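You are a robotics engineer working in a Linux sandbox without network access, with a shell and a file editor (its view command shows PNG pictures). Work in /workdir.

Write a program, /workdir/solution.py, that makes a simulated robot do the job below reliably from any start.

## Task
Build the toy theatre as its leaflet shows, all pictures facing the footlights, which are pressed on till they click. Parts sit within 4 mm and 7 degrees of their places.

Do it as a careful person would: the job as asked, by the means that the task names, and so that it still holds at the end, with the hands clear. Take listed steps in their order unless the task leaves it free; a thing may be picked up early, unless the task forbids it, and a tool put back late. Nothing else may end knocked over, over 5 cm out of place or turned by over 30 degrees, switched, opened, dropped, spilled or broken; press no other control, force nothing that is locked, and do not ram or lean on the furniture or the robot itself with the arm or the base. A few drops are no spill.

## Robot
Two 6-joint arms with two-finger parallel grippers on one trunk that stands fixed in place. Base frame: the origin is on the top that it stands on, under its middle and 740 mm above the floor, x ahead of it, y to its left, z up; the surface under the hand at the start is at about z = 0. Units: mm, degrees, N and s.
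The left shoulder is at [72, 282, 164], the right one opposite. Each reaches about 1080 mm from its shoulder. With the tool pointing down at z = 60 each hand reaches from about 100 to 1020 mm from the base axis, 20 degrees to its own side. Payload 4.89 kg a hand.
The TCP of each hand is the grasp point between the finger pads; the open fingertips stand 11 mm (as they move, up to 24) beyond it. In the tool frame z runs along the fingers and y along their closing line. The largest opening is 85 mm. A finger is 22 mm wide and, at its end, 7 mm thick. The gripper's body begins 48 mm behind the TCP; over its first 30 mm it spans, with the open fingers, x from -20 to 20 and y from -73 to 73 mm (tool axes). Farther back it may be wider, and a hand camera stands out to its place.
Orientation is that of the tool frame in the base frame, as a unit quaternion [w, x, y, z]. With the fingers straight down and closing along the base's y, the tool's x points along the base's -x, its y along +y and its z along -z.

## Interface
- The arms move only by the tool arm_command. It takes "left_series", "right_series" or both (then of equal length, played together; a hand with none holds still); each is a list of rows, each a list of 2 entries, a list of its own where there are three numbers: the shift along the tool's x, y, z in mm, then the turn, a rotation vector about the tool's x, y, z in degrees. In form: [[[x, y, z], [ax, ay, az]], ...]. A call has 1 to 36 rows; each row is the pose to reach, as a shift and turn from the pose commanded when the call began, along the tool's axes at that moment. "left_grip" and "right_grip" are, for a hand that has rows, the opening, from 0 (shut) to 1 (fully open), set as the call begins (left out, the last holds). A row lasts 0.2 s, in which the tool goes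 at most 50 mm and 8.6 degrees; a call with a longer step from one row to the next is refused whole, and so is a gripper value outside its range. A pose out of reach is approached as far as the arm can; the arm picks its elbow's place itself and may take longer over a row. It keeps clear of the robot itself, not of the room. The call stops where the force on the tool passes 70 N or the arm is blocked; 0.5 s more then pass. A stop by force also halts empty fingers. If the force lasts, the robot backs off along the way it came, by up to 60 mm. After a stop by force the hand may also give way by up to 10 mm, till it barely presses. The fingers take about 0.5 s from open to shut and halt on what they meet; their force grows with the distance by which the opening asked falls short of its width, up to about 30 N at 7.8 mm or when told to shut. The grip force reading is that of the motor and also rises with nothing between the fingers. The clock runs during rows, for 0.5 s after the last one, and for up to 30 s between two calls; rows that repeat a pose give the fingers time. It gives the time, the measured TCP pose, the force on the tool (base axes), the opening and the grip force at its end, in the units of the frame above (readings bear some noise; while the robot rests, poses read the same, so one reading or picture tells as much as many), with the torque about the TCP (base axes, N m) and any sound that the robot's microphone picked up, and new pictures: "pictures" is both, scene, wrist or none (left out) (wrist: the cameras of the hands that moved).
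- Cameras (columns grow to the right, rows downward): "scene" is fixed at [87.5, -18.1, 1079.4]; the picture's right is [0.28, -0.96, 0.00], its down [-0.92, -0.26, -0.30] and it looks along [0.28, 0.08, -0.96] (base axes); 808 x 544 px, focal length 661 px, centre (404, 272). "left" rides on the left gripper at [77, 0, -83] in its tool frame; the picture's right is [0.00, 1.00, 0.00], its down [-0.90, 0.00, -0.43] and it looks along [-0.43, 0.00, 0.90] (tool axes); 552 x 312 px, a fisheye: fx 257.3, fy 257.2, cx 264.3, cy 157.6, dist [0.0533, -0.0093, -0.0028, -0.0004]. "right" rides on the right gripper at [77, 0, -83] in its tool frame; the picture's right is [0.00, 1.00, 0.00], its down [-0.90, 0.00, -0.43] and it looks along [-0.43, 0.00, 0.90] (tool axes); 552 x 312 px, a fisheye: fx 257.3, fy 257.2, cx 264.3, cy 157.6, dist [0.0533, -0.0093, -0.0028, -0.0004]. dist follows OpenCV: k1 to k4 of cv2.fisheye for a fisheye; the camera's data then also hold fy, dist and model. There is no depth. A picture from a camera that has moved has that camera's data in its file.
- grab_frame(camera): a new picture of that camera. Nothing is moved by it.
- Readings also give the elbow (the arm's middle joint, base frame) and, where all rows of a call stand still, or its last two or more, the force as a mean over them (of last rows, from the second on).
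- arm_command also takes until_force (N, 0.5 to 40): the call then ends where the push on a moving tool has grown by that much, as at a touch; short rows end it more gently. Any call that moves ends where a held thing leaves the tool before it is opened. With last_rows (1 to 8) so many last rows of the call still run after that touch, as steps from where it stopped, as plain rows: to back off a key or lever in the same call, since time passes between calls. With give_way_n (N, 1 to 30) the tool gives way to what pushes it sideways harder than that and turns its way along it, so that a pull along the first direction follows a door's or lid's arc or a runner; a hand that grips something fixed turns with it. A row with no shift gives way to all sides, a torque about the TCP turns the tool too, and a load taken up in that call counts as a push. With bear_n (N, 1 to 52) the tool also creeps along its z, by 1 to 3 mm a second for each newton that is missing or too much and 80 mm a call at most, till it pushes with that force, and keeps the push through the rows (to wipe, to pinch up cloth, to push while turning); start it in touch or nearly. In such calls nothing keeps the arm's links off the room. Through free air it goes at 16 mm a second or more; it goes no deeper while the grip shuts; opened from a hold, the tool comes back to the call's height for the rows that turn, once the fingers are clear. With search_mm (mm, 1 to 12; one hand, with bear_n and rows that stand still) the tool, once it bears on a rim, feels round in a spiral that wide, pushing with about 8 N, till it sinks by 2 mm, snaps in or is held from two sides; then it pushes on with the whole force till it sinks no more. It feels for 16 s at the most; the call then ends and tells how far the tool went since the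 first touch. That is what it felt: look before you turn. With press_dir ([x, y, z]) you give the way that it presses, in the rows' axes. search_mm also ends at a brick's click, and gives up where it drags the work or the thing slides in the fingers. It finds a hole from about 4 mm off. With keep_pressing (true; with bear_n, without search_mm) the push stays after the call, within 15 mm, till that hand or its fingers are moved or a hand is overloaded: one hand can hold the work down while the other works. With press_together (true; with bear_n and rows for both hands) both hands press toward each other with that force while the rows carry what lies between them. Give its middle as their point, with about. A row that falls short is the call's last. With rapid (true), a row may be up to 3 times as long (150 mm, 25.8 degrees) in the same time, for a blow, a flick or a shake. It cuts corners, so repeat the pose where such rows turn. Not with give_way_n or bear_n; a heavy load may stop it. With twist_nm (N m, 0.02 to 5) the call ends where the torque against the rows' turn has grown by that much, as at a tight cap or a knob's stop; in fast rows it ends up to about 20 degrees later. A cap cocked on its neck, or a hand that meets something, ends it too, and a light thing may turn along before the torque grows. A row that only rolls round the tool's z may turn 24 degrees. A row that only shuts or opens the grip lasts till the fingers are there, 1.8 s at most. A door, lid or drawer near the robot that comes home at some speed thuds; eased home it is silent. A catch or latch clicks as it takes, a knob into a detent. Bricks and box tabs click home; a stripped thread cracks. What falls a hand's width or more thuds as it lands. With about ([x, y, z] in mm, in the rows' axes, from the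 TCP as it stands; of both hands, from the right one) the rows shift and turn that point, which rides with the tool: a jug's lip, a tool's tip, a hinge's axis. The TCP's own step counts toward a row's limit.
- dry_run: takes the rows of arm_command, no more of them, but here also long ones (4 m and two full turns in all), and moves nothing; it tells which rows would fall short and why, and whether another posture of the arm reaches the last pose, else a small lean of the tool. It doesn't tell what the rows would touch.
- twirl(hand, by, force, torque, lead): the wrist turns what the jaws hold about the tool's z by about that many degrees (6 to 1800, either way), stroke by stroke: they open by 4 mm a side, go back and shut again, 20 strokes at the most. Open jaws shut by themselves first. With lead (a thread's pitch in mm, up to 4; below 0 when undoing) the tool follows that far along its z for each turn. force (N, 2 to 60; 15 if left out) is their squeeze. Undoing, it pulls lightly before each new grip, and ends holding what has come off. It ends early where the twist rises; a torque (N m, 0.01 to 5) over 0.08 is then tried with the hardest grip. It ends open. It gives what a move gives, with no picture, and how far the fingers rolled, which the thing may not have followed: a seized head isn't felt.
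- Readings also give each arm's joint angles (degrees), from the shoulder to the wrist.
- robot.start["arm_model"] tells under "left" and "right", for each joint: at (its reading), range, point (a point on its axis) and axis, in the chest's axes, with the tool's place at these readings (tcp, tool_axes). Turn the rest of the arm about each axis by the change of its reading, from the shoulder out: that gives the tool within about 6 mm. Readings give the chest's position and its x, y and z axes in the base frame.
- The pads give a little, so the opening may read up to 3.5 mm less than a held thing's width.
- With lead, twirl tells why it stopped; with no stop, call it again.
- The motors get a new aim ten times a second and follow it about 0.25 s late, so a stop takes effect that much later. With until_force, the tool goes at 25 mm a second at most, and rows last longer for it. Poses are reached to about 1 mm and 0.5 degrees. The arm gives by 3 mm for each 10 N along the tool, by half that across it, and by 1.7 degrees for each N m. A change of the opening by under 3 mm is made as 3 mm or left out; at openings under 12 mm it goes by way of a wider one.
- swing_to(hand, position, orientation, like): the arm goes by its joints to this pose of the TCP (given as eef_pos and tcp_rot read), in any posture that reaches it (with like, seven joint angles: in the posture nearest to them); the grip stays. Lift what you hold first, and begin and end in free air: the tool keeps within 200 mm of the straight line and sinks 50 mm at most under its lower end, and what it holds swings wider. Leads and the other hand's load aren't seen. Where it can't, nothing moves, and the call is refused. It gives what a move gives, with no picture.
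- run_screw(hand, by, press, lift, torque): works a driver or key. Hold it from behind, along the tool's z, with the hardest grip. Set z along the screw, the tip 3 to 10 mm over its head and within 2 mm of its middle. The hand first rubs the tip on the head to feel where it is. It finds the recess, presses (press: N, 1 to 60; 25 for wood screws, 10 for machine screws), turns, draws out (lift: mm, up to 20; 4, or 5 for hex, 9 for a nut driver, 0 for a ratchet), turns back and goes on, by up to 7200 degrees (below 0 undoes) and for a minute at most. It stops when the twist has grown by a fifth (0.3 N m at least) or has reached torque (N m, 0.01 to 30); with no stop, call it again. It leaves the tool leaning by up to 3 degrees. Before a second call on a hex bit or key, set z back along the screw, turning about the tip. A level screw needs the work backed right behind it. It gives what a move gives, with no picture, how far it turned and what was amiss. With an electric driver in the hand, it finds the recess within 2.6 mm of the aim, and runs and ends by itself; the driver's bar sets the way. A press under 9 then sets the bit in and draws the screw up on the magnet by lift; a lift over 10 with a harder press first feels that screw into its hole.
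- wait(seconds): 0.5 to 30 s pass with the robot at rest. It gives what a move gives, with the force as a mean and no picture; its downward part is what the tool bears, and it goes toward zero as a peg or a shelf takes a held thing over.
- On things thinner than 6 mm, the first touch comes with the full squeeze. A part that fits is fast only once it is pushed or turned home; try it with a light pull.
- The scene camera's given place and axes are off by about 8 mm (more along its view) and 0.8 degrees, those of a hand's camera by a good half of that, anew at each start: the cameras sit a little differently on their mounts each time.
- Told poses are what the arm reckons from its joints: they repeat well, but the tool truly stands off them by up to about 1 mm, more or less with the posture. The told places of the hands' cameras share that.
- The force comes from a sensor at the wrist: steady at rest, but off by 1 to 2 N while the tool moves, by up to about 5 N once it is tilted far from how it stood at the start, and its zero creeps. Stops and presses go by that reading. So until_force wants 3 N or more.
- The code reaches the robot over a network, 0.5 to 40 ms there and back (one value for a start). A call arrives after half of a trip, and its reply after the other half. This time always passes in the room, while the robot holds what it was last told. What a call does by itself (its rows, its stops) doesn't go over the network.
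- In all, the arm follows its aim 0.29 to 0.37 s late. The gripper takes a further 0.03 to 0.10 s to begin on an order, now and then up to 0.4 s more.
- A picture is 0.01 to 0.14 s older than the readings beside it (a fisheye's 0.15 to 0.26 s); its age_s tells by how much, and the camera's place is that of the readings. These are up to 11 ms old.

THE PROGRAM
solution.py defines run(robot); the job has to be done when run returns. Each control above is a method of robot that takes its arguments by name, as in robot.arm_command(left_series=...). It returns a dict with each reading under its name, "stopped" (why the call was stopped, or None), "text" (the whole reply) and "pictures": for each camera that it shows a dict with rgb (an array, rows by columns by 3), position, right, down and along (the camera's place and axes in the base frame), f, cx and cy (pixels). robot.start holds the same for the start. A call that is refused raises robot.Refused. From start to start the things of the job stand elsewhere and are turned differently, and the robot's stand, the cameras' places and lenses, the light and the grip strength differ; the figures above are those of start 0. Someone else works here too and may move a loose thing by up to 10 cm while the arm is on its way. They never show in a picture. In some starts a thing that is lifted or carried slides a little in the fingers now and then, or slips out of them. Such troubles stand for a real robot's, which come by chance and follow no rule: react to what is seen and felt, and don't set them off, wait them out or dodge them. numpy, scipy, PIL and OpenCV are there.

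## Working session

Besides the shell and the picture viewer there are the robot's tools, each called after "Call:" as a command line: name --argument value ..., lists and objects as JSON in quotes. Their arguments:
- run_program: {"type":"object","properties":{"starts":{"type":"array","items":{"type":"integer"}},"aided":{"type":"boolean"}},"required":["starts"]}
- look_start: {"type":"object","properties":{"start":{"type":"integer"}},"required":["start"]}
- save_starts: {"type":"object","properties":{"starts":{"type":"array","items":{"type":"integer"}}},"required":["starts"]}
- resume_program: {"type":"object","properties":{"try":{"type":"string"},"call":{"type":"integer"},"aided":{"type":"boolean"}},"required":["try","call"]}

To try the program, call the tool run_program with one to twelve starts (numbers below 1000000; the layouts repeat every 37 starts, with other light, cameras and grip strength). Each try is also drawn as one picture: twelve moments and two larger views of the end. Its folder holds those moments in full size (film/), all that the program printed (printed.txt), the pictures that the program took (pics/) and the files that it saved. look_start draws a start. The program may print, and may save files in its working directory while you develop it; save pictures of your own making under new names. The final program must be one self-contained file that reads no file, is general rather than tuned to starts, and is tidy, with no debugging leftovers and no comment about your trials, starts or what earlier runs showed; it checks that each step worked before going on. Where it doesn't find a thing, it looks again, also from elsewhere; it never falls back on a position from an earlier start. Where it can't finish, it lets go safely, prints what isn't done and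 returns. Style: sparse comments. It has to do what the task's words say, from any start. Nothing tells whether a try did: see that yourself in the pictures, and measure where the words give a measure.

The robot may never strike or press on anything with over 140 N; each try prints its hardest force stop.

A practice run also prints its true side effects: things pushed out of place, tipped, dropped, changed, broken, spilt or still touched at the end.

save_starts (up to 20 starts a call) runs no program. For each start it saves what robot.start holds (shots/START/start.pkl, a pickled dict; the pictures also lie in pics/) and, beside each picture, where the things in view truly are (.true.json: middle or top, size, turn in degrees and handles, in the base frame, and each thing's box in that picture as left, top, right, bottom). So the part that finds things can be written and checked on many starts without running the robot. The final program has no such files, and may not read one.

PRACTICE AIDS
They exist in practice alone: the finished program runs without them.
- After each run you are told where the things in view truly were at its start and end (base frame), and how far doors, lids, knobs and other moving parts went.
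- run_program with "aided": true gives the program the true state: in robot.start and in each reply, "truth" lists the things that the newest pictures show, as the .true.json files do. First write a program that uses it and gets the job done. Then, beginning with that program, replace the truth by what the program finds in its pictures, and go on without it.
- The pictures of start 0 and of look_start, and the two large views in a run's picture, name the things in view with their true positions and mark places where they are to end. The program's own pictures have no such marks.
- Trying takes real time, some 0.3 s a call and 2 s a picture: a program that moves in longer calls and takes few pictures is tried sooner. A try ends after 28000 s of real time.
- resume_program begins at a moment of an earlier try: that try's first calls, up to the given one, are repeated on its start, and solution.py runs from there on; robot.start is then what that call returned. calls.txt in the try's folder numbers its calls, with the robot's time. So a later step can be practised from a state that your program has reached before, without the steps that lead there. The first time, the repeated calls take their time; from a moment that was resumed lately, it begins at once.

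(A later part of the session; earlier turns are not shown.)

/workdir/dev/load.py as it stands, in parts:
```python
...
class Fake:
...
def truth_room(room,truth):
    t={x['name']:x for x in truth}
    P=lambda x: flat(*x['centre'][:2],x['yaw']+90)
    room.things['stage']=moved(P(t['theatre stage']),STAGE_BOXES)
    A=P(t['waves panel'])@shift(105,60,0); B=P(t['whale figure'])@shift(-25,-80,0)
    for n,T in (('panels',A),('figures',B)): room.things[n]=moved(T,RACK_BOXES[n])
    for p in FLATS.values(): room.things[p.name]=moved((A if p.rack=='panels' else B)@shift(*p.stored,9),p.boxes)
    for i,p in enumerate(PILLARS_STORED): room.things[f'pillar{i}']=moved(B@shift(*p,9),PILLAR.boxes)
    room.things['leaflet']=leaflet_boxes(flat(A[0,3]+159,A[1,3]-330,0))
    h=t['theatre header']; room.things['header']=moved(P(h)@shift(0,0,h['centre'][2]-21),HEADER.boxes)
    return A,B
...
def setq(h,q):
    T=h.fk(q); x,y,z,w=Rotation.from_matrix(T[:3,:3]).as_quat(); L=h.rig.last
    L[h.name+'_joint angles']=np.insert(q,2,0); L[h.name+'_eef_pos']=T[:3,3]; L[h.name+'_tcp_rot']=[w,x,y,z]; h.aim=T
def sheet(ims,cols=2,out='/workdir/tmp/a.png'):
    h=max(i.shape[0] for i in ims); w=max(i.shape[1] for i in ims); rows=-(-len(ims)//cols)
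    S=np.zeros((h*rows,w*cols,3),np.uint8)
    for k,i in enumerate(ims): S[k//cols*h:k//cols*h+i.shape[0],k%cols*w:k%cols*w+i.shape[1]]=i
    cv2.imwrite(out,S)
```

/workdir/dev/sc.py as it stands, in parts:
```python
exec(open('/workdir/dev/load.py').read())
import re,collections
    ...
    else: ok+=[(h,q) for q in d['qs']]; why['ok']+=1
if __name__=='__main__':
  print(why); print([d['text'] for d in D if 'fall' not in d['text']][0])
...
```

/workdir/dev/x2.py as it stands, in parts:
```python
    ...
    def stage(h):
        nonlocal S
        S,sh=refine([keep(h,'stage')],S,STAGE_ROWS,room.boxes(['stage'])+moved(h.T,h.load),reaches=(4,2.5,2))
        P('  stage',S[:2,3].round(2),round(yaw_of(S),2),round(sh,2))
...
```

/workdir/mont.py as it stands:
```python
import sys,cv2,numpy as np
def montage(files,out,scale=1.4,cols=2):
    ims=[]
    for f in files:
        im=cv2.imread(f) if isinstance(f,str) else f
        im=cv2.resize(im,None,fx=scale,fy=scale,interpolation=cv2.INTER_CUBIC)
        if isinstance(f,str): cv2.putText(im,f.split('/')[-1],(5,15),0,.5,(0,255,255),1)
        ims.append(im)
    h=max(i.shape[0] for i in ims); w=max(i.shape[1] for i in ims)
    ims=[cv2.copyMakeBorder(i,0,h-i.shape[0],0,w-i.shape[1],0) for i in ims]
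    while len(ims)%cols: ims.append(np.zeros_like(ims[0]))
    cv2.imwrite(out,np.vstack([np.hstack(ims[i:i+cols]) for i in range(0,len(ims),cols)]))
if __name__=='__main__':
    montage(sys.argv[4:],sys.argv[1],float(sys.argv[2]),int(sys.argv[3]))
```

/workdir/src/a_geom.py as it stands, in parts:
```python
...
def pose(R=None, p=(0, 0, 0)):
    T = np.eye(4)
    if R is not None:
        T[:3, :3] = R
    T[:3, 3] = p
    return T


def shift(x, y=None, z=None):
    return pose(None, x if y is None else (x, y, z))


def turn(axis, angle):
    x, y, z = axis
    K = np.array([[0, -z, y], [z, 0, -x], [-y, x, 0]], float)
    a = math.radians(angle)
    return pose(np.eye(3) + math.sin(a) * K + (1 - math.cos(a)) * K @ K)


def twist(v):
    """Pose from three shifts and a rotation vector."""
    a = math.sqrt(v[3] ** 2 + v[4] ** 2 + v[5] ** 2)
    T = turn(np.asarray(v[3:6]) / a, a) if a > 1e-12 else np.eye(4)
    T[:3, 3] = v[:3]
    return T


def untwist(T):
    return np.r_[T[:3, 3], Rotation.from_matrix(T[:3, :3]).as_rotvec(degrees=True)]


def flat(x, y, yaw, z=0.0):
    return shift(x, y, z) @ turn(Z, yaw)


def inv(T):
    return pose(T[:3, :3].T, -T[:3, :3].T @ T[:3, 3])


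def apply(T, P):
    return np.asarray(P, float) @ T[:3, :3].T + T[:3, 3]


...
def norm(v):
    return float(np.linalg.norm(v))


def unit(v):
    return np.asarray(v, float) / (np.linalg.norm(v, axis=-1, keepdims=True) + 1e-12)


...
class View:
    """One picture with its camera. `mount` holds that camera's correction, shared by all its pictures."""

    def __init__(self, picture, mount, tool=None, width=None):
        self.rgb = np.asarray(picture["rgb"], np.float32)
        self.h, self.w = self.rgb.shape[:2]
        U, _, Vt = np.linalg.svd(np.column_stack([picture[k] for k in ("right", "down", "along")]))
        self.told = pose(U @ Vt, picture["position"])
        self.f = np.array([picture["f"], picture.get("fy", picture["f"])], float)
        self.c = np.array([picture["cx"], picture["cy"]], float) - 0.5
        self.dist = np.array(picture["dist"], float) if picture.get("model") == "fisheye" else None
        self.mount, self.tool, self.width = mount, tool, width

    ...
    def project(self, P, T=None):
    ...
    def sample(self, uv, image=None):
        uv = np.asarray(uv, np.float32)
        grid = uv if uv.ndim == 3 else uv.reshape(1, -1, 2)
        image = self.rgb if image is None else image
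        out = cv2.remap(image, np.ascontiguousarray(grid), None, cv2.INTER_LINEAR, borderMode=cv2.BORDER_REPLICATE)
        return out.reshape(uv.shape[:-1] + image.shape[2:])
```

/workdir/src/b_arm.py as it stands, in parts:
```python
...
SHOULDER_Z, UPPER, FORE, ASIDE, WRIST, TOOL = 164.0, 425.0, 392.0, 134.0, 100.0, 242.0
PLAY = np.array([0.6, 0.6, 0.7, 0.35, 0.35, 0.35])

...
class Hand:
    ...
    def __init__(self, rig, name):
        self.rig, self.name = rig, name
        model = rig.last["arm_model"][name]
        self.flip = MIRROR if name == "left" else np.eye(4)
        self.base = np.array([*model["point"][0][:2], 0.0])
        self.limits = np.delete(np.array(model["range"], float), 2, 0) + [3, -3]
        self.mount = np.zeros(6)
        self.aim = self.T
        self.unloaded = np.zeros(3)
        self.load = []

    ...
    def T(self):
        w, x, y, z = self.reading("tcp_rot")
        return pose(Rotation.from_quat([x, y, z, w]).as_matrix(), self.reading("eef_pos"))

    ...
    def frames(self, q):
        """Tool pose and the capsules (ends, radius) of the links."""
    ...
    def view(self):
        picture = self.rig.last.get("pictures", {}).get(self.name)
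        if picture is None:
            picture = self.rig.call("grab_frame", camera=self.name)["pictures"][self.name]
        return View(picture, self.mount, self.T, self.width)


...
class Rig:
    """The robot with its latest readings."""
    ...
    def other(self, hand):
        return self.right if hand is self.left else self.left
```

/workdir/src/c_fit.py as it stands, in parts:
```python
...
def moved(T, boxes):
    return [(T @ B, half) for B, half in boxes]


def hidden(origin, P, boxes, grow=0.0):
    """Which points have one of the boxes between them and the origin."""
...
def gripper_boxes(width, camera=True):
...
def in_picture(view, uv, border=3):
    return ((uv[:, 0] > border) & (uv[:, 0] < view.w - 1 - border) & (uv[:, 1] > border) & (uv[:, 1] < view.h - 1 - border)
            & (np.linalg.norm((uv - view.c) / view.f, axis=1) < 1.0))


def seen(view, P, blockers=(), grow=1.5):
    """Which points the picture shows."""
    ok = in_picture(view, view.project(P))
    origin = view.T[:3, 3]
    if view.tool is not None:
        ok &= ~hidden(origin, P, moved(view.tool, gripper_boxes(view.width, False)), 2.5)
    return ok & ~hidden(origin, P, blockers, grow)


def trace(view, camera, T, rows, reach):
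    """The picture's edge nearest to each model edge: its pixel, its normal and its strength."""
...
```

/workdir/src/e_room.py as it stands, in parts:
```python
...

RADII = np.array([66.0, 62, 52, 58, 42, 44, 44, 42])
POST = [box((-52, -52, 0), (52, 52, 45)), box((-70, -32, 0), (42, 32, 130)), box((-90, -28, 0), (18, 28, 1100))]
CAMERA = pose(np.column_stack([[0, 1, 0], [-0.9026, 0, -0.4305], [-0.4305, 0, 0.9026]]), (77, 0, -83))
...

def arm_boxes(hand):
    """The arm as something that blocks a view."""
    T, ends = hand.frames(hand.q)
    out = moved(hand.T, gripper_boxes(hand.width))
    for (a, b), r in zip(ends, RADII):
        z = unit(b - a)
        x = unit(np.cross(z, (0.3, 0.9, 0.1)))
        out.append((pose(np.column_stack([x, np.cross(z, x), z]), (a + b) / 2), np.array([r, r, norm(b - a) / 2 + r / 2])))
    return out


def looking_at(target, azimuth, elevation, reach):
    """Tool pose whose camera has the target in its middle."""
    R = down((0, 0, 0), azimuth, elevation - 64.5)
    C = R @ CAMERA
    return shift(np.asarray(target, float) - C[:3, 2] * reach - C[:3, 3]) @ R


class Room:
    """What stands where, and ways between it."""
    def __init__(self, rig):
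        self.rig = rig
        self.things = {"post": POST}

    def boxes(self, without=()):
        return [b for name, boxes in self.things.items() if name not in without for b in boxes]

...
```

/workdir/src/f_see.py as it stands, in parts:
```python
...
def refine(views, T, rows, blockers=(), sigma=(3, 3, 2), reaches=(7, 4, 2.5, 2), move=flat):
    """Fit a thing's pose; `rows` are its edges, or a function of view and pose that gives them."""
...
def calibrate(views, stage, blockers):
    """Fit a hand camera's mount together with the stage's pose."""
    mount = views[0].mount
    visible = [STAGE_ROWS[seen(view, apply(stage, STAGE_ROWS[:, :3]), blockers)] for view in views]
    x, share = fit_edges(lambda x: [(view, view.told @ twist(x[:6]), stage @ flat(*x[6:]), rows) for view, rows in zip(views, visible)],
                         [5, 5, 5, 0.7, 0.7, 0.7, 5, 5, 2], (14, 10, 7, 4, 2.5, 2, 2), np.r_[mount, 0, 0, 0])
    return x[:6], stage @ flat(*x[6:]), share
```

```bash
cd /workdir; for d in runs/012_*; do echo $d; python3 - $d <<'E'
import sys,re
s=open(sys.argv[1]+'/out.txt').read()
s=re.sub(r"\{'name': '(..)[a-z]*', 'centre': (\[.*?\]).*?'tilt': (\d+).*",r'\1\2t\3',s)
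print(re.sub(r'\s+',' ',s))
E
grep -c DRY $d/calls.log; done
```

```text
runs/012_start0
fi[263.0, 430.0, 25.0]t0 90 55 160 180 55 160 fi[159.0, 480.0, 16.0]t0 -135 42 190 -90 45 240 fo[314.0, 254.0, 9.0]t180 0 55 160 -90 55 160 90 55 160 
0
runs/012_start13
fi[58.0, 147.0, 16.0]t0 0 55 160 -90 55 160 fi[427.0, 488.0, 25.0]t0 0 55 160 -90 55 160 fo[135.0, 313.0, 9.0]t0 90 42 190 135 42 190 
0
runs/012_start15
fi[463.0, 620.0, 16.0]t0 0 55 160 -90 55 160 fi[501.0, 243.0, 16.0]t0 90 55 160 45 55 160 fo[224.0, 369.0, 8.0]t87 no way small2 [226. 369. 70.] 90 42 190 180 42 190 135 42 190 
3
runs/012_start17
fi[218.0, 298.0, 16.0]t0 90 55 160 135 55 160 fi[654.0, 462.0, 17.0]t16 0 55 160 -45 55 160 45 55 160 fo[193.0, 410.0, 9.0]t0 180 42 190 -135 42 190 
0
runs/012_start18
fi[501.0, 512.0, 16.0]t0 0 55 160 -90 55 160 fi[159.0, 490.0, 25.0]t0 -135 42 190 -90 45 240 fo[137.0, 306.0, 9.0]t139 90 42 190 135 42 190 
0
runs/012_start2
fi[508.0, 62.0, 16.0]t0 90 55 160 -45 55 160 fi[240.0, 244.0, 8.0]t88 180 55 160 45 55 160 0 65 190 fo[577.0, 377.0, 9.0]t0 0 55 160 -90 55 160 
0
runs/012_start26
fi[149.0, 174.0, 16.0]t0 0 55 160 -90 55 160 fi[579.0, 424.0, 8.0]t87 0 55 160 -90 55 160 90 55 160 fo[133.0, 300.0, 9.0]t0 90 42 190 135 42 190 
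0
runs/012_start33
fi[240.0, 322.0, 8.0]t89 180 55 160 -135 65 190 90 42 190 fi[573.0, 466.0, 16.0]t0 0 55 160 -90 55 160 fo[245.0, 223.0, 8.0]t88 0 55 160 180 55 160 -45 55 160 
0
runs/012_start7
fi[183.0, 334.0, 16.0]t0 90 42 190 180 42 190 fo[384.0, 167.0, 8.0]t88 90 55 160 180 65 190 -45 42 190 fo[76.0, 120.0, 9.0]t0 0 55 160 -90 55 160 fi[224.0, 480.0, 16.0]t0 180 42 190 -135 42 190 
0
runs/012_start9
fi[258.0, 274.0, 25.0]t0 -90 55 160 90 55 160 fi[480.0, 465.0, 8.0]t87 0 55 160 -90 55 160 90 55 160 fo[168.0, 313.0, 9.0]t0 90 42 190 135 42 190 
0
```

```bash
cd /workdir
python3 - <<'E'
p='/workdir/src/a_geom.py'; s=open(p).read()
s=s.replace("def __init__(self, picture, mount, tool=None, width=None):","def __init__(self, picture, mount, blockers=()):")
s=s.replace("self.mount, self.tool, self.width = mount, tool, width","self.mount, self.blockers = mount, list(blockers)")
open(p,'w').write(s)
p='/workdir/src/c_fit.py'; s=open(p).read()
s=s.replace("""    ok = in_picture(view, view.project(P))
    origin = view.T[:3, 3]
    if view.tool is not None:
        ok &= ~hidden(origin, P, moved(view.tool, gripper_boxes(view.width, False)), 2.5)
    return ok & ~hidden(origin, P, blockers, grow)
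""","""    origin = view.T[:3, 3]
    return in_picture(view, view.project(P)) & ~hidden(origin, P, view.blockers, 2.5) & ~hidden(origin, P, blockers, grow)
""")
open(p,'w').write(s)
p='/workdir/src/b_arm.py'; s=open(p).read()
s=s.replace("""        return View(picture, self.mount, self.T, self.width)
""","""        return View(picture, self.mount, self.bulk(False) + self.rig.other(self).bulk())

    def bulk(self, camera=True):
        \"\"\"The arm and its load as boxes that block a view.\"\"\"
        out = moved(self.T, gripper_boxes(self.width, camera) + self.load)
        for (a, b), r in zip(self.frames(self.q)[1], RADII):
            z = unit(b - a)
            x = unit(np.cross(z, (0.3, 0.9, 0.1)))
            out.append((pose(np.column_stack([x, np.cross(z, x), z]), (a + b) / 2), np.array([r, r, norm(b - a) / 2 + 10])))
        return out
""")
s=s.replace("PLAY = np","RADII = np.array([66.0, 62, 52, 58, 42, 44, 44, 42])\nPLAY = np")
open(p,'w').write(s)
p='/workdir/src/e_room.py'; s=open(p).read()
a=s.index("def arm_boxes"); b=s.index("def looking_at"); s=s[:a]+s[b:]
s=s.replace("RADII = np.array([66.0, 62, 52, 58, 42, 44, 44, 42])\n","")
open(p,'w').write(s)
E
cat >> dev/load.py <<'E'
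def replay(run):
    """rig + views (with .tag,.hand) of a data-collection run"""
    D=pickle.load(open(f'/workdir/runs/{run}/data.pkl','rb')); rig=Rig(Fake(1)); V=[]
    for d in D['data']:
        h=getattr(rig,d['hand']); o=rig.other(h); setq(rig.left,d['ql']); setq(rig.right,d['qr'])
        rig.last[h.name+'_width']=d['w']; rig.last[o.name+'_width']=d['wo']; rig.last['pictures']={h.name:d['pic']}
        v=h.view(); v.tag=d['tag']; v.hand=h.name; V.append(v)
    return rig,V,D
RUNS=[f'012_start{s}' for s in (0,2,7,9,13,15,17,18,26,33)]
E
python3 - <<'E'
exec(open('/workdir/dev/load.py').read())
def col(v,P):
    P=np.array(P,float); ok=seen(v,P)
    if ok.sum()<1: return None
    return np.median(v.sample(v.project(P[ok])),0)
for r in RUNS:
    rig,V,D=replay(r); room=Room(rig); A,B=truth_room(room,D['truth']); st=[t for t in D['truth'] if 'stage' in t['name']][0]
    for hand in('left','right'):
        out={}
        for v in V:
            if v.hand!=hand or v.tag!='survey': continue
            g=lambda T,xs,ys,z:[apply(T,(x,y,z)) for x in xs for y in ys]
            for n,P in (('table',g(A,(-170,-200,-160),(-260,-300,-340),0)),('back',g(A,(135,),(-200,-300,-400),0)),('board',g(A,(-100,0,100),(60,100,140),9)+g(B,(-120,-20),(0,80,-80),9)),('stage',g(flat(*st['centre'][:2],0),(-65,-40,0,25,45,70),(-80,80),20)),('paper',g(A,(163,),(-200,-300,-400),5))):
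                c=col(v,P)
                if c is not None: out.setdefault(n,[]).append(c)
        t=np.median(out['table'],0) if 'table' in out else np.ones(3)
        ch=lambda c:np.log([c[0]/c[1],c[2]/c[1]])
        print(r[9:],hand[0],t.round(),ch(t).round(2),*[f"{n}{(ch(np.median(c,0))-ch(t)).round(2)}x{np.median(c,0)[1]/t[1]:.2f}" for n,c in out.items() if n!='table'])
E
```

```text
0 l [120. 126. 124.] [-0.04 -0.01] back[-0.   -0.02]x0.97 board[ 0.18 -0.27]x1.49 stage[ 0.37 -0.18]x0.73 paper[ 0.06 -0.04]x1.53
0 r [98. 87. 81.] [ 0.12 -0.07] board[ 0.06 -0.27]x1.73 stage[ 0.24 -0.19]x0.86 back[-0.15  0.03]x1.12 paper[-0.08 -0.01]x1.76
2 l [144. 151. 147.] [-0.05 -0.03] back[ 0.   -0.02]x0.81 board[ 0.19 -0.25]x1.19 stage[ 0.33 -0.2 ]x0.57 paper[ 0.06 -0.03]x0.98
2 r [131. 133. 124.] [-0.01 -0.07] board[ 0.21 -0.33]x1.25 stage[ 0.36 -0.24]x0.65 back[ 0.01 -0.01]x0.83 paper[ 0.09 -0.04]x1.32
7 l [114.  87.  70.] [ 0.28 -0.21] back[-0.34  0.16]x1.46 board[-0.14 -0.09]x2.17 stage[ 0.03 -0.07]x1.13 paper[-0.27  0.13]x2.18
7 r [103.  87.  75.] [ 0.17 -0.14] board[-0.01 -0.19]x1.93 stage[ 0.12 -0.1 ]x0.94 back[-0.21  0.08]x1.24 paper[-0.14  0.05]x1.79
9 l [114.  83.  65.] [ 0.31 -0.24] back[-0.33  0.19]x1.39 board[-0.13 -0.07]x2.11 stage[-0.   -0.02]x1.01 paper[-0.26  0.17]x2.05
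9 r [139. 104.  81.] [ 0.29 -0.24] board[-0.13 -0.1 ]x1.79 stage[ 0.03 -0.01]x0.91 back[-0.33  0.21]x1.21 paper[-0.26  0.17]x1.95
13 l [148. 156. 151.] [-0.05 -0.03] back[ 0.01 -0.01]x0.82 board[ 0.2  -0.26]x1.21 stage[ 0.38 -0.2 ]x0.57 paper[ 0.06 -0.04]x0.92
13 r [139. 138. 133.] [ 0.01 -0.04] board[ 0.19 -0.31]x1.27 stage[ 0.31 -0.21]x0.69 back[-0.02 -0.  ]x0.86 paper[ 0.05 -0.03]x1.35
15 l [110. 106. 102.] [ 0.04 -0.03] back[-0.08 -0.01]x0.96 board[ 0.14 -0.32]x1.56 stage[ 0.26 -0.18]x0.78 paper[-0.01 -0.03]x1.63
15 r [111. 111. 106.] [ 0.   -0.05] board[ 0.23 -0.2 ]x1.17 stage[ 0.23 -0.18]x0.79 back[-0.08  0.03]x1.04 paper[-0.01 -0.01]x1.59
17 l [158. 163. 160.] [-0.03 -0.02] back[ 0.01 -0.01]x0.74 board[ 0.2  -0.27]x1.16 stage[ 0.31 -0.25]x0.62 paper[ 0.08 -0.04]x1.21
17 r [139. 143. 135.] [-0.03 -0.06] board[ 0.21 -0.3 ]x1.23 stage[ 0.36 -0.22]x0.64 back[-0. -0.]x0.92 paper[ 0.08 -0.02]x1.47
18 l [104.  77.  56.] [ 0.3  -0.33] back[-0.33  0.25]x1.27 board[-0.12 -0.03]x1.97 stage[-0.02  0.07]x0.96 paper[-0.26  0.24]x1.75
18 r [105.  76.  59.] [ 0.32 -0.26] back[-0.3   0.17]x1.33 board[-0.1  -0.11]x1.91 stage[ 0.01 -0.01]x0.93 paper[-0.23  0.15]x1.87
26 l [142. 139. 133.] [ 0.02 -0.04] back[-0.01 -0.01]x0.91 board[ 0.18 -0.26]x1.30 stage[ 0.33 -0.25]x0.68 paper[ 0.06 -0.05]x1.34
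26 r [131. 134. 133.] [-0.02 -0.01] board[ 0.16 -0.28]x1.45 stage[ 0.3  -0.22]x0.71 back[-0.03 -0.  ]x1.05 paper[ 0.03 -0.02]x1.52
33 l [129. 134. 125.] [-0.04 -0.07] back[-0.   -0.01]x0.93 board[ 0.19 -0.27]x1.40 stage[ 0.38 -0.22]x0.67 paper[ 0.07 -0.04]x1.38
33 r [109.  95.  86.] [ 0.14 -0.1 ] board[ 0.03 -0.25]x1.71 stage[ 0.18 -0.15]x0.90 back[-0.18  0.07]x1.22 paper[-0.11  0.04]x1.93
```

```bash
cd /workdir && rm -f tmp/a.png; python3 - <<'E'
exec(open('/workdir/dev/load.py').read())
def chroma(rgb): 
    l=np.log(rgb+3); return np.stack([l[...,0]-l[...,1],l[...,2]-l[...,1]],-1)
ims=[]
for r in RUNS:
    rig,V,D=replay(r); room=Room(rig); A,B=truth_room(room,D['truth'])
    gx,gy=np.meshgrid(np.arange(100,550,8.),np.arange(-400,450,8.)); P=np.stack([gx,gy,0*gx],-1).reshape(-1,3)
    ref={}
    for hand in('left','right'):
        c=np.vstack([v.sample(v.project(P[seen(v,P)])) for v in V if v.hand==hand and v.tag=='survey']); k=chroma(c)
        m=np.array([-.03,-.04])
        for w in (.1,.06,.04): s=np.linalg.norm(k-m,axis=1)<w; m=np.median(k[s],0)
        ref[hand]=m,np.median(c[s,1])
    out=[]
    for s in D['small']+[t for t in D['truth'] if 'header' in t['name']]:
        c=np.array(s['centre'],float)
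        if 'header' in s['name']: c=apply(flat(*c[:2],s['yaw']+90,c[2]-21),(0,87,10))
        cs=[(chroma(v.sample(v.project(c[None])))[0]-ref[v.hand][0],v.sample(v.project(c[None]))[0,1]/ref[v.hand][1]) for v in V if v.tag=='survey' and seen(v,c[None],room.boxes(['header']))[0]]
        out.append(f"{s['name'][-3:]}{len(cs)}{np.median([k[0] for k in cs],0).round(2)}x{np.median([k[1] for k in cs]):.2f}")
    print(r[9:],ref['left'][0].round(2),ref['right'][0].round(2),*out)
    if len(ims)<3:
        v=V[4] ; k=chroma(cv2.GaussianBlur(v.rgb,(0,0),.7))-ref['left'][0]
        ims+=[v.rgb[...,::-1].astype(np.uint8),cv2.applyColorMap(np.clip(k[...,0]*500+60,0,255).astype(np.uint8),cv2.COLORMAP_TURBO),cv2.applyColorMap(np.clip(-k[...,1]*400+40,0,255).astype(np.uint8),cv2.COLORMAP_TURBO)]
        v=V[2] ; k=chroma(cv2.GaussianBlur(v.rgb,(0,0),.7))-ref['left'][0]
        ims+=[v.rgb[...,::-1].astype(np.uint8),cv2.applyColorMap(np.clip(k[...,0]*500+60,0,255).astype(np.uint8),cv2.COLORMAP_TURBO),cv2.applyColorMap(np.clip(-k[...,1]*400+40,0,255).astype(np.uint8),cv2.COLORMAP_TURBO)]
sheet(ims,3)
E
```

```text
0 [-0.05 -0.02] [-0.03 -0.04] ial5[ 0.26 -0.81]x1.06 ial4[ 0.25 -0.78]x1.13 ght5[ 0.06 -0.02]x1.33 der4[ 0.44 -0.  ]x0.75
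2 [-0.05 -0.03] [-0.01 -0.07] ial3[ 0.24 -0.63]x0.92 ial6[ 0.25 -0.7 ]x0.85 ght1[ 0.08 -0.12]x1.18 der5[ 0.96 -0.1 ]x0.40
7 [-0.06 -0.05] [-0.04 -0.04] ial4[ 0.25 -0.79]x1.09 ght6[ 0.07 -0.08]x1.61 ght3[ 0.06 -0.06]x1.77 ial4[ 0.25 -0.8 ]x1.14 der4[ 1.02 -0.05]x0.41
9 [-0.02 -0.04] [-0.03 -0.04] ial6[ 0.24 -0.67]x1.17 ial3[ 0.25 -0.7 ]x0.84 ght4[ 0.06 -0.06]x1.51 der2[ 1.31 -0.08]x0.17
13 [-0.04 -0.03] [-0.01 -0.03] ial3[ 0.23 -0.56]x0.99 ial3[ 0.26 -0.59]x0.89 ght4[ 0.06 -0.05]x1.11 der5[ 0.95 -0.09]x0.45
15 [-0.04 -0.03] [-0.08 -0.02] ial4[ 0.26 -0.7 ]x0.87 ial3[ 0.25 -0.77]x1.01 ght5[ 0.08 -0.09]x1.42 der6[ 0.95 -0.05]x0.41
17 [-0.03 -0.03] [-0.02 -0.06] ial5[ 0.24 -0.71]x1.06 ial1[ 0.08 -0.08]x1.09 ght4[ 0.05 -0.06]x1.43 der3[ 0.52 -0.22]x0.44
18 [-0.03 -0.07] [ 0.03 -0.09] ial3[ 0.24 -0.62]x0.85 ial3[ 0.24 -0.66]x1.48 ght4[ 0.06 -0.07]x1.37 der2[ 0.65 -0.13]x0.72
26 [ 0.01 -0.05] [-0.05 -0.01] ial4[ 0.25 -0.79]x1.09 ial2[ 0.26 -0.7 ]x0.61 ght3[ 0.07 -0.08]x1.49 der4[ 1.08 -0.03]x0.38
33 [-0.04 -0.07] [-0.05 -0.03] ial6[ 0.2 -0.5]x0.84 ial2[ 0.15 -0.29]x0.78 ght6[ 0.06 -0.06]x1.39 der3[ 0.54 -0.18]x0.66
```

View /workdir/tmp/a.png

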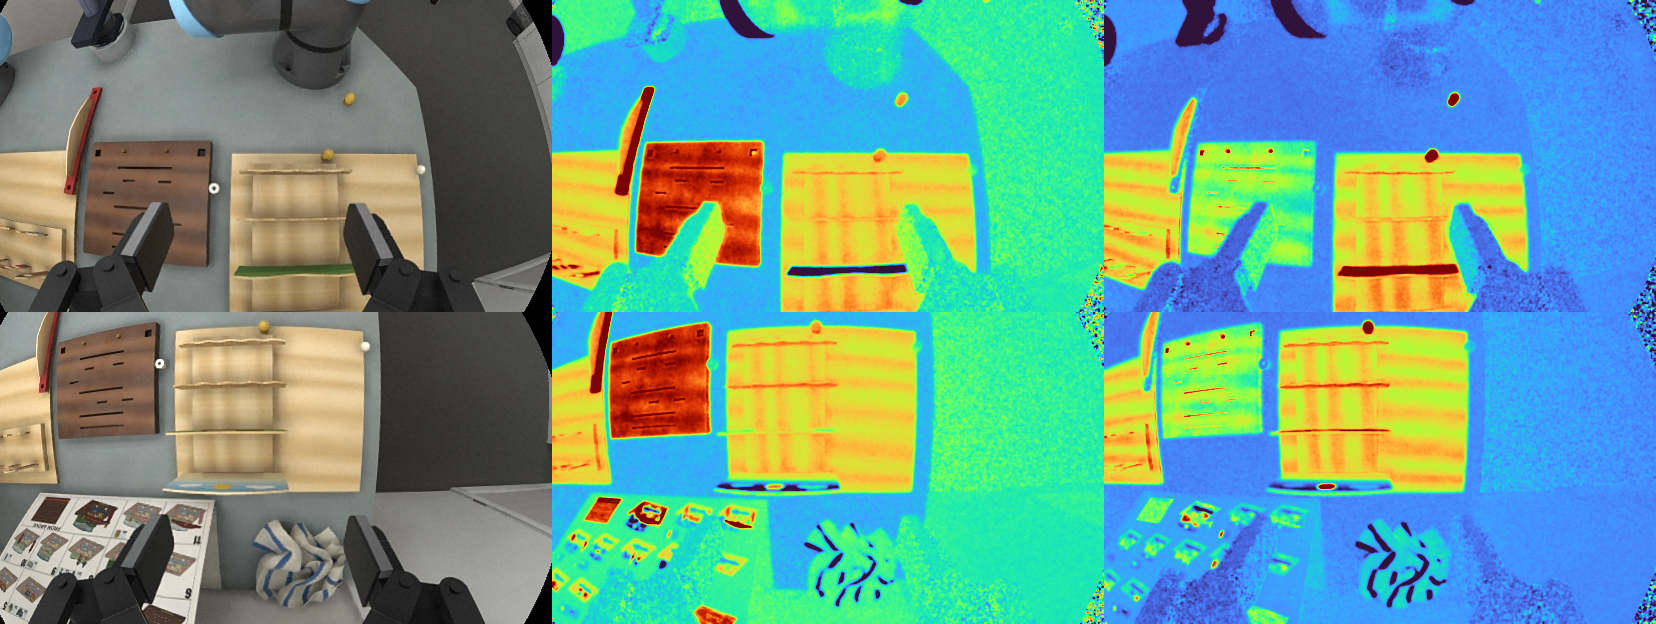

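```bash
cd /workdir && python3 - <<'E'
p='/workdir/src/a_geom.py'; s=open(p).read()
s=s.replace("""    \"\"\"One picture with its camera. `mount` holds that camera's correction, shared by all its pictures.\"\"\"

    def __init__(self, picture, mount, blockers=()):""","""    \"\"\"One picture with its camera; the camera's corrections `mount` and `cast` are shared by all its pictures.\"\"\"

    def __init__(self, picture, mount, cast, blockers=()):""")
s=s.replace("self.mount, self.blockers = mount, list(blockers)","self.mount, self.cast, self.blockers = mount, cast, list(blockers)")
s+='''
    def colours(self, P):
        """Redness and blueness against the desk's colour, and the log of the blue light, at these points."""
        light = np.log(self.sample(self.project(P), cv2.GaussianBlur(self.rgb, (0, 0), 0.6)) + 3)
        return light[..., 0] - light[..., 1] - self.cast[0], light[..., 2] - light[..., 1] - self.cast[1], light[..., 2]
'''
open(p,'w').write(s)
p='/workdir/src/b_arm.py'; s=open(p).read()
s=s.replace("View(picture, self.mount, self.bulk","View(picture, self.mount, self.cast, self.bulk").replace("        self.mount = np.zeros(6)\n","        self.mount, self.cast = np.zeros(6), np.array([-0.03, -0.04])\n")
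open(p,'w').write(s)
E
cat > src/g_find.py <<'E'


# ---------------------------------------------------------------- finding things on the desk

CELL = 2.0
PLAN = np.stack(np.meshgrid(np.arange(-30, 762, CELL), np.arange(-660, 720, CELL), indexing="ij"), -1)
SHADES = {"stage": lambda r, b, _: (r > 0.24) & (r < 0.55) & (b < -0.07) & (r + b > 0.03),
          "board": lambda r, b, _: (r > 0.12) & (r < 0.33) & (b < -0.16) & (b > -0.48) & (r + b < 0.02),
          "paper": lambda r, b, light: (r > 0.035) & (r < 0.13) & (b > -0.11) & (light > np.median(light) + 0.1),
          "red": lambda r, b, _: (r > 0.62) & (b > -0.35)}


def balance(views):
    """Learn a camera's colour cast from the bare desk."""
    P = np.dstack([PLAN, 0 * PLAN[..., 0]])[60:290:4, 130:560:4].reshape(-1, 3)
    tints = np.vstack([np.column_stack(view.colours(P[seen(view, P)])[:2]) for view in views])
    middle = np.zeros(2)
    for width in (0.1, 0.06, 0.04):
        middle = np.median(tints[np.linalg.norm(tints - middle, axis=1) < width], 0)
    views[0].cast += middle


def plan_view(view, z, blockers=()):
    """The picture's colours laid over the plan at the height z, and where it shows that height."""
    P = np.dstack([PLAN, z + 0 * PLAN[..., 0]])
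    few = P[1::3, 1::3]
    shown = seen(view, few.reshape(-1, 3), blockers).reshape(few.shape[:2]) & (np.linalg.norm(few - view.T[:3, 3], axis=2) < 700)
    return view.colours(P), np.kron(shown, np.ones((3, 3), np.float32))


def shade_plan(views, shade, z, blockers=()):
    """From 1 where all pictures show that shade to -1 where none does; 0 where nothing is seen."""
    layers = [plan_view(view, z, blockers) for view in views]
    votes = sum(shown * (2.0 * SHADES[shade](*colours) - 1) for colours, shown in layers)
    return (votes / np.maximum(sum(shown for _, shown in layers), 1)).astype(np.float32)


def match(plan, inside, around, yaws):
    """Best pose of a patch of half sizes `inside` within a rim `around`, and how well it fits (1 at most)."""
    small = cv2.resize(plan, None, fx=0.5, fy=0.5, interpolation=cv2.INTER_AREA)
    n = math.ceil(math.hypot(*around) / (2 * CELL))
    offsets = 2 * CELL * np.stack(np.meshgrid(*[np.arange(-n, n + 1)] * 2, indexing="ij"), -1)
    best = (-1.0, None)
    for yaw in yaws:
        own = np.abs(offsets @ turn(Z, yaw)[:2, :2])
        core = (own <= inside).all(2)
        rim = (own <= around).all(2) & ~core
        score = cv2.filter2D(small, -1, (core / core.sum() - rim / rim.sum()).astype(np.float32) / 2, borderType=cv2.BORDER_CONSTANT)
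        i, j = np.unravel_index(score.argmax(), score.shape)
        if score[i, j] > best[0]:
            best = float(score[i, j]), flat(*PLAN[2 * i, 2 * j] + CELL / 2, yaw)
    return best[::-1]


def blank(plan, T, half):
    """The plan without a patch."""
    own = np.abs((PLAN - T[:2, 3]) @ T[:2, :2])
    return np.where((own < half).all(2), np.float32(-1), plan)
E
cat > dev/f1.py <<'E'
exec(open('/workdir/dev/load.py').read())
import time
ims=[]
for r in RUNS:
    rig,V,D=replay(r); room=Room(rig); A,B=truth_room(room,D['truth']); t={x['name']:x for x in D['truth']}
    sv=[v for v in V if v.tag=='survey']; t0=time.time()
    for h in('left','right'): balance([v for v in sv if v.hand==h])
    f=lambda T,Q:untwist(inv(Q)@T)[[0,1,5]].round(0)
    P=lambda x: flat(*x['centre'][:2],x['yaw']+90)
    sp=shade_plan(sv,'stage',20); S,s1=match(sp,(98,112),(112,126),range(-30,31,3))
    bp=shade_plan(sv,'board',9); b1,s2=match(bp,(140,160),(156,176),range(-30,31,3)); b2,s3=match(blank(bp,b1,(140,160)),(140,160),(156,176),range(-30,31,3))
    b1,b2=sorted((b1,b2),key=lambda T:-T[1,3])
    pp=shade_plan(sv,'paper',0)
    rp=shade_plan(sv,'red',15,room.boxes(['header','stage','panels','figures','leaflet'])); H,s4=match(rp,(12,110),(28,126),range(0,180,4))
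    print(r[9:],f(S,P(t['theatre stage'])),f(b1,A),f(b2,B),f(H,P(t['theatre header'])),np.round([s1,s2,s3,s4],2),round(time.time()-t0,1))
    if r[9:] in('9','18','0'): ims+=[np.dstack([np.clip(p*127+128,0,255).astype(np.uint8)[::-1,::-1]]*3) for p in (pp,rp)]
sheet(ims,2)
E
rm -f tmp/a.png; python3 dev/f1.py
```

```text
0 [-1.  3.  0.] [-1. -2.  0.] [-0.  3. -1.] [ 9. -7. -7.] [0.85 0.84 0.8  0.37] 5.1
2 [ 4. -1.  2.] [ 3. -4.  0.] [-1.  1. -1.] [  2.  -1. 178.] [0.84 0.84 0.79 0.48] 5.1
7 [ 1. -2. -1.] [ 3. -2.  0.] [0. 4. 0.] [  2.  -0. 179.] [0.88 0.89 0.85 0.53] 5.2
9 [3. 5. 3.] [3. 4. 0.] [ 1.  6. -2.] [ 7. -3.  0.] [0.83 0.86 0.8  0.42] 5.2
13 [ 3. -1. -1.] [ 7. -6.  0.] [ 6. -3. -1.] [  4.  -2. 178.] [0.86 0.88 0.82 0.41] 5.2
15 [-1.  3.  0.] [-5.  2.  0.] [1. 6. 2.] [-1.  1.  0.] [0.89 0.88 0.8  0.34] 4.9
17 [-2. -2. -1.] [-1. -6.  0.] [0. 3. 0.] [ 0. -8. -2.] [0.85 0.85 0.85 0.4 ] 5.1
18 [7. 1. 1.] [7. 0. 0.] [ 6.  2. -1.] [  -7.   -3. -177.] [0.85 0.91 0.86 0.42] 5.3
26 [2. 1. 0.] [3. 2. 0.] [ 2. -3. -1.] [ -3.   4. 177.] [0.88 0.89 0.81 0.41] 5.4
33 [-1. -1.  0.] [-1. -6.  0.] [-3.  0.  0.] [-2. -3.  2.] [0.86 0.88 0.79 0.34] 5.5
```

View /workdir/tmp/a.png

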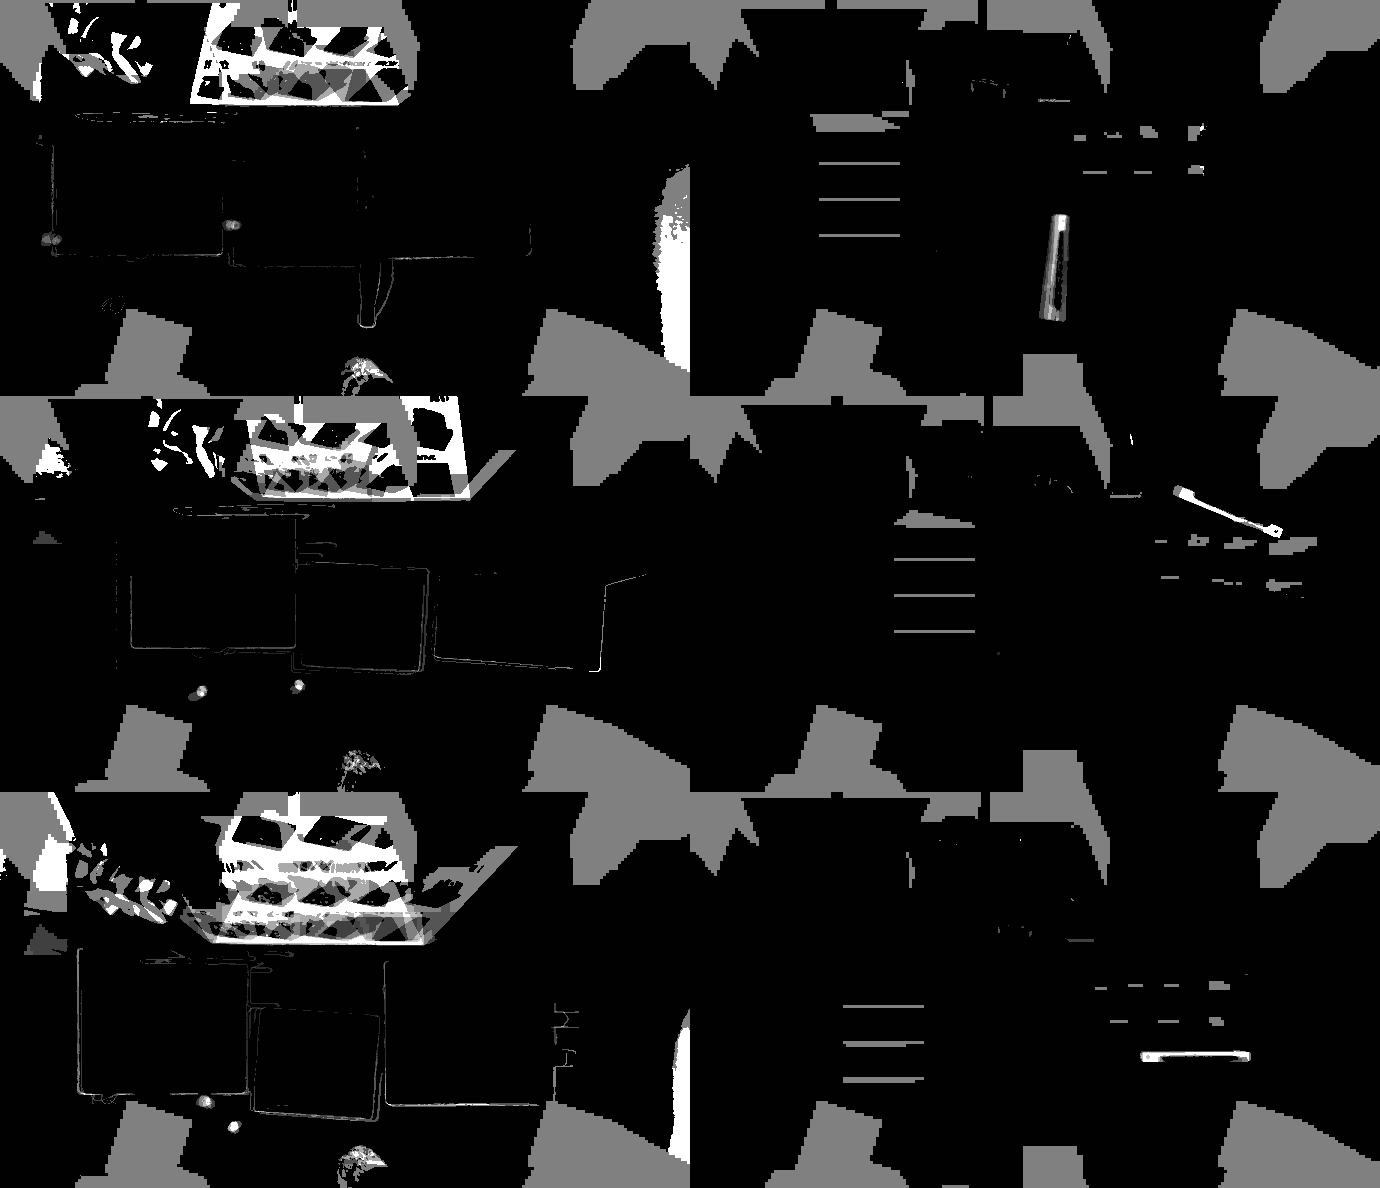

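```bash
cd /workdir && python3 - <<'E'
p='/workdir/src/g_find.py'; s=open(p).read()
s=s.replace('''def plan_view(view, z, blockers=()):
    """The picture's colours laid over the plan at the height z, and where it shows that height."""
    P = np.dstack([PLAN, z + 0 * PLAN[..., 0]])
''','''def plan_view(view, z, blockers=(), plan=PLAN):
    """The picture's colours laid over the plan at the height z, and where it shows that height."""
    P = np.dstack([plan, z + 0 * plan[..., 0]])
''')
s=s.replace("def match(plan, inside, around, yaws):","def match(plan, inside, around, yaws, ahead=0.0):")
s=s.replace("""        own = np.abs(offsets @ turn(Z, yaw)[:2, :2])
        core = (own <= inside).all(2)
        rim = (own <= around).all(2) & ~core
""","""        own = offsets @ turn(Z, yaw)[:2, :2]
        core = (np.abs(own) <= inside).all(2)
        rim = (np.abs(own + (ahead, 0)) <= around).all(2) & ~core
""")
s+='''

def knob_plan(views, solid, z, blockers=(), plan=PLAN):
    """How much each spot looks like a footlight or a finial, over the pictures that show it."""
    disc = cv2.getStructuringElement(cv2.MORPH_ELLIPSE, (7, 7)).astype(np.float32)
    total, count = 0.0, 0.0
    for view in views:
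        colours, shown = plan_view(view, z, blockers, plan)
        r, b, light = (cv2.filter2D(c.astype(np.float32), -1, disc / disc.sum()) for c in colours)
        if solid is FOOTLIGHT:
            value, fits = light, (r > 0.01) & (r < 0.17) & (b > -0.22) & (b < 0.02)
        else:
            value, fits = -b, (r > 0.1) & (r < 0.45) & (b < -0.38)
        ring = np.sort([ndimage.shift(value, 11 * turn(Z, a)[:2, 0], order=0, mode="nearest") for a in range(0, 360, 45)], 0)
        total, count = total + shown * fits * np.clip(value - ring[-3], 0, 0.4), count + shown
    return total / (count + 0.4)


def peaks(plan, least, most=8):
    top = np.argwhere((plan == ndimage.maximum_filter(plan, 11)) & (plan > least))
    return sorted(map(tuple, top), key=lambda k: -plan[k])[:most]


def rest_poses(solid, middle):
    """The ways that a small part can come to rest with its middle there."""
    tilts = {0: 1, 88: 12} if solid is FINIAL else {0: 1, 90: 12, 139: 8, 180: 1}
    return [shift(middle) @ turn(Z, 360 * k / n) @ turn(Y, tilt) @ shift(0, 0, -solid.height / 2)
            for tilt, n in tilts.items() for k in range(n)]


def agreement(views, solid, T, blockers):
    """From 0 to 1: how well the pictures bear out the part's outline."""
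    scores = [np.zeros(1)]
    for view in views:
        rows = solid.rows(view, T)
        rows = rows[seen(view, apply(T, rows[:, :3]), blockers)] if len(rows) else rows
        if len(rows):
            uv, _, strength = trace(view, view.T, T, rows, 2)
            miss = np.linalg.norm(uv - view.project(apply(T, rows[:, :3])), axis=1)
            scores.append(np.minimum(strength / 0.15, 1) * np.exp(-0.5 * (miss / 0.8) ** 2))
    return float(np.concatenate(scores).mean())


def fit_knob(views, solid, near, blockers, span=36):
    """Pose of a footlight or finial near a point, and how sure it is."""
    steps = np.arange(-span - 23, span + 24, CELL)[:(span + 23) // 3 * 3]
    plan = np.stack(np.meshgrid(near[0] + steps, near[1] + steps, indexing="ij"), -1)
    nearness = np.exp(-0.5 * (np.linalg.norm(plan - near[:2], axis=2) / span) ** 2)
    levels = near[2] + np.arange(-9, 16, 3)
    score = np.array([ndimage.gaussian_filter(knob_plan(views, solid, z, blockers, plan), 1.5) * nearness for z in levels])
    k, i, j = np.unravel_index(score.argmax(), score.shape)
    if score.max() < 0.04:
        return None, 0.0
    half = shift(0, 0, solid.height / 2)

    def improved(T, reaches):
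        T, _ = refine(views, T, solid.rows, blockers, (3, 3, 3, 8, 8), reaches, lambda *x: half @ twist([*x, 0]) @ inv(half))
        return T, agreement(views, solid, T, blockers)

    found = sorted((improved(T, (6, 3)) for T in rest_poses(solid, [*plan[i, j], levels[k]])), key=lambda f: -f[1])
    return max((improved(T, (3, 2, 2)) for T, _ in found[:4]), key=lambda f: f[1])
'''
open(p,'w').write(s)
E
cat > dev/f2.py <<'E'
exec(open('/workdir/dev/load.py').read())
import time,os
def prepared(r):
    rig,V,D=replay(r); room=Room(rig); A,B=truth_room(room,D['truth'])
    for h in('left','right'): balance([v for v in V if v.hand==h and v.tag=='survey'])
    st=[t for t in D['truth'] if 'stage' in t['name']][0]; S=flat(*st['centre'][:2],st['yaw']+90)
    rig.left.mount[:],S,sh=calibrate([v for v in V if v.hand=='left' and v.tag in('survey','stage')],S,room.boxes(['stage']))
    return rig,V,D,room,S,A,B
def floor_plan(room):
    z=np.zeros(PLAN.shape[:2])
    for B,half in room.things['stage'][:1]+room.things['panels']+room.things['figures']:
        z=np.where((np.abs((PLAN-B[:2,3])@B[:2,:2])<half[:2]).all(2),np.maximum(z,B[2,3]+half[2]),z)
    return z
def crop(v,c,pts,mm=24,px=150):
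    u=v.project(c); R=mm*257/norm(c-v.T[:3,3]); k=px/2/R
    M=np.array([[k,0,px/2-k*u[0]],[0,k,px/2-k*u[1]]]); im=cv2.warpAffine(np.ascontiguousarray(v.rgb[...,::-1]).astype(np.uint8),M,(px,px),flags=cv2.INTER_CUBIC)
    for p in v.project(pts)@M[:,:2].T+M[:,2] if len(pts) else []: cv2.circle(im,(int(p[0]*8),int(p[1]*8)),5,(255,0,0),-1,cv2.LINE_AA,3)
    return im
if __name__=='__main__':
  for r in RUNS:
    rig,V,D,room,S,A,B=prepared(r); sv=[v for v in V if v.tag=='survey']; z=floor_plan(room)
    print(r[9:],rig.left.mount.round(1))
    for solid in (FOOTLIGHT,FINIAL):
        t=time.time(); k=knob_plan(sv,solid,z+solid.height/2+1,room.boxes())
        tr=[s['centre'] for s in D['small'] if s['name']==solid.name]
        print('  ',solid.name,[f"({PLAN[p][0]:.0f},{PLAN[p][1]:.0f}){k[p]:.2f}"+('*' if any(norm(PLAN[p]-c[:2])<12 for c in tr) else '') for p in peaks(k,.03,5)],len(tr),round(time.time()-t,1))
E
python3 dev/f2.py
```

```text
0 [ 4.1 -0.3 -1.9 -0.2 -0.4 -0.1]
   footlight ['(312,254)0.37*', '(314,254)0.37*', '(316,254)0.37*', '(556,126)0.35', '(556,128)0.35'] 1 1.9
   finial ['(262,428)0.37*', '(262,430)0.37*', '(262,432)0.37*', '(264,428)0.37*', '(264,430)0.37*'] 2 1.9
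2 [ 1.6 -0.6  3.1  0.3 -0.   0.6]
   footlight ['(556,-218)0.33', '(556,-216)0.33', '(556,-214)0.33', '(558,178)0.29', '(120,478)0.29'] 1 1.8
   finial ['(502,68)0.36*', '(504,58)0.36*', '(504,60)0.36*', '(504,62)0.36*', '(504,64)0.36*'] 2 1.9
7 [ 1.3  0.  -2.   0.1 -0.  -0.1]
   footlight ['(386,166)0.38*', '(386,168)0.38*', '(388,166)0.38*', '(388,168)0.38*', '(556,16)0.31'] 2 1.8
   finial ['(186,328)0.37*', '(186,330)0.37*', '(186,332)0.37*', '(186,334)0.37*', '(186,336)0.37*'] 2 1.8
9 [-3.3 -3.1 -4.5  0.2  0.1 -0. ]
   footlight ['(556,-210)0.33', '(556,-30)0.30', '(166,312)0.30*', '(120,476)0.29', '(120,478)0.29'] 1 1.7
   finial ['(256,274)0.38*', '(256,276)0.38*', '(476,460)0.35*', '(476,462)0.35*', '(476,464)0.35*'] 2 1.8
13 [ 5.5 -2.   3.7  0.5 -0.   0. ]
   footlight ['(326,534)0.37', '(556,20)0.33', '(560,232)0.29', '(588,246)0.28', '(134,312)0.27*'] 1 1.8
   finial ['(428,490)0.36*', '(50,148)0.35*', '(50,150)0.35*', '(52,146)0.35*', '(52,148)0.35*'] 2 1.8
15 [ 3.2  3.4  0.5 -0.1 -0.5  0.3]
   footlight ['(344,598)0.36', '(556,126)0.34', '(226,372)0.32*', '(556,-64)0.31', '(564,326)0.29'] 1 1.8
   finial ['(460,614)0.36*', '(460,616)0.36*', '(460,618)0.36*', '(460,620)0.36*', '(460,622)0.36*'] 2 1.8
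17 [ 2.7  1.8 -6.9  0.   0.2 -0.3]
   footlight ['(192,410)0.36*', '(556,22)0.34', '(258,408)0.34', '(556,116)0.33', '(556,-18)0.31'] 1 1.8
   finial ['(214,294)0.37*', '(214,296)0.37*', '(214,298)0.37*', '(214,300)0.37*', '(216,292)0.37*'] 2 1.8
18 [ 1.  -1.7  0.6  0.6 -0.  -0.3]
   footlight ['(460,-118)0.34', '(458,70)0.32', '(460,186)0.31', '(464,284)0.31', '(90,248)0.30'] 1 1.8
   finial ['(160,490)0.36*', '(160,492)0.36*', '(162,488)0.36*', '(162,490)0.36*', '(498,506)0.35*'] 2 1.8
26 [-3.8 -1.1  3.2 -0.   0.  -0.3]
   footlight ['(358,520)0.36', '(358,522)0.36', '(360,520)0.36', '(360,522)0.36', '(360,524)0.36'] 1 1.8
   finial ['(146,174)0.36*', '(146,176)0.36*', '(146,178)0.36*', '(148,170)0.36*', '(148,172)0.36*'] 2 1.7
33 [  3.3   1.2 -10.5   0.2   0.3  -0. ]
   footlight ['(556,20)0.34', '(246,222)0.32*', '(558,230)0.32', '(556,-162)0.32', '(580,-498)0.29'] 1 1.7
   finial ['(234,320)0.38*', '(234,322)0.38*', '(236,320)0.38*', '(236,322)0.38*', '(238,320)0.38*'] 2 1.7
```

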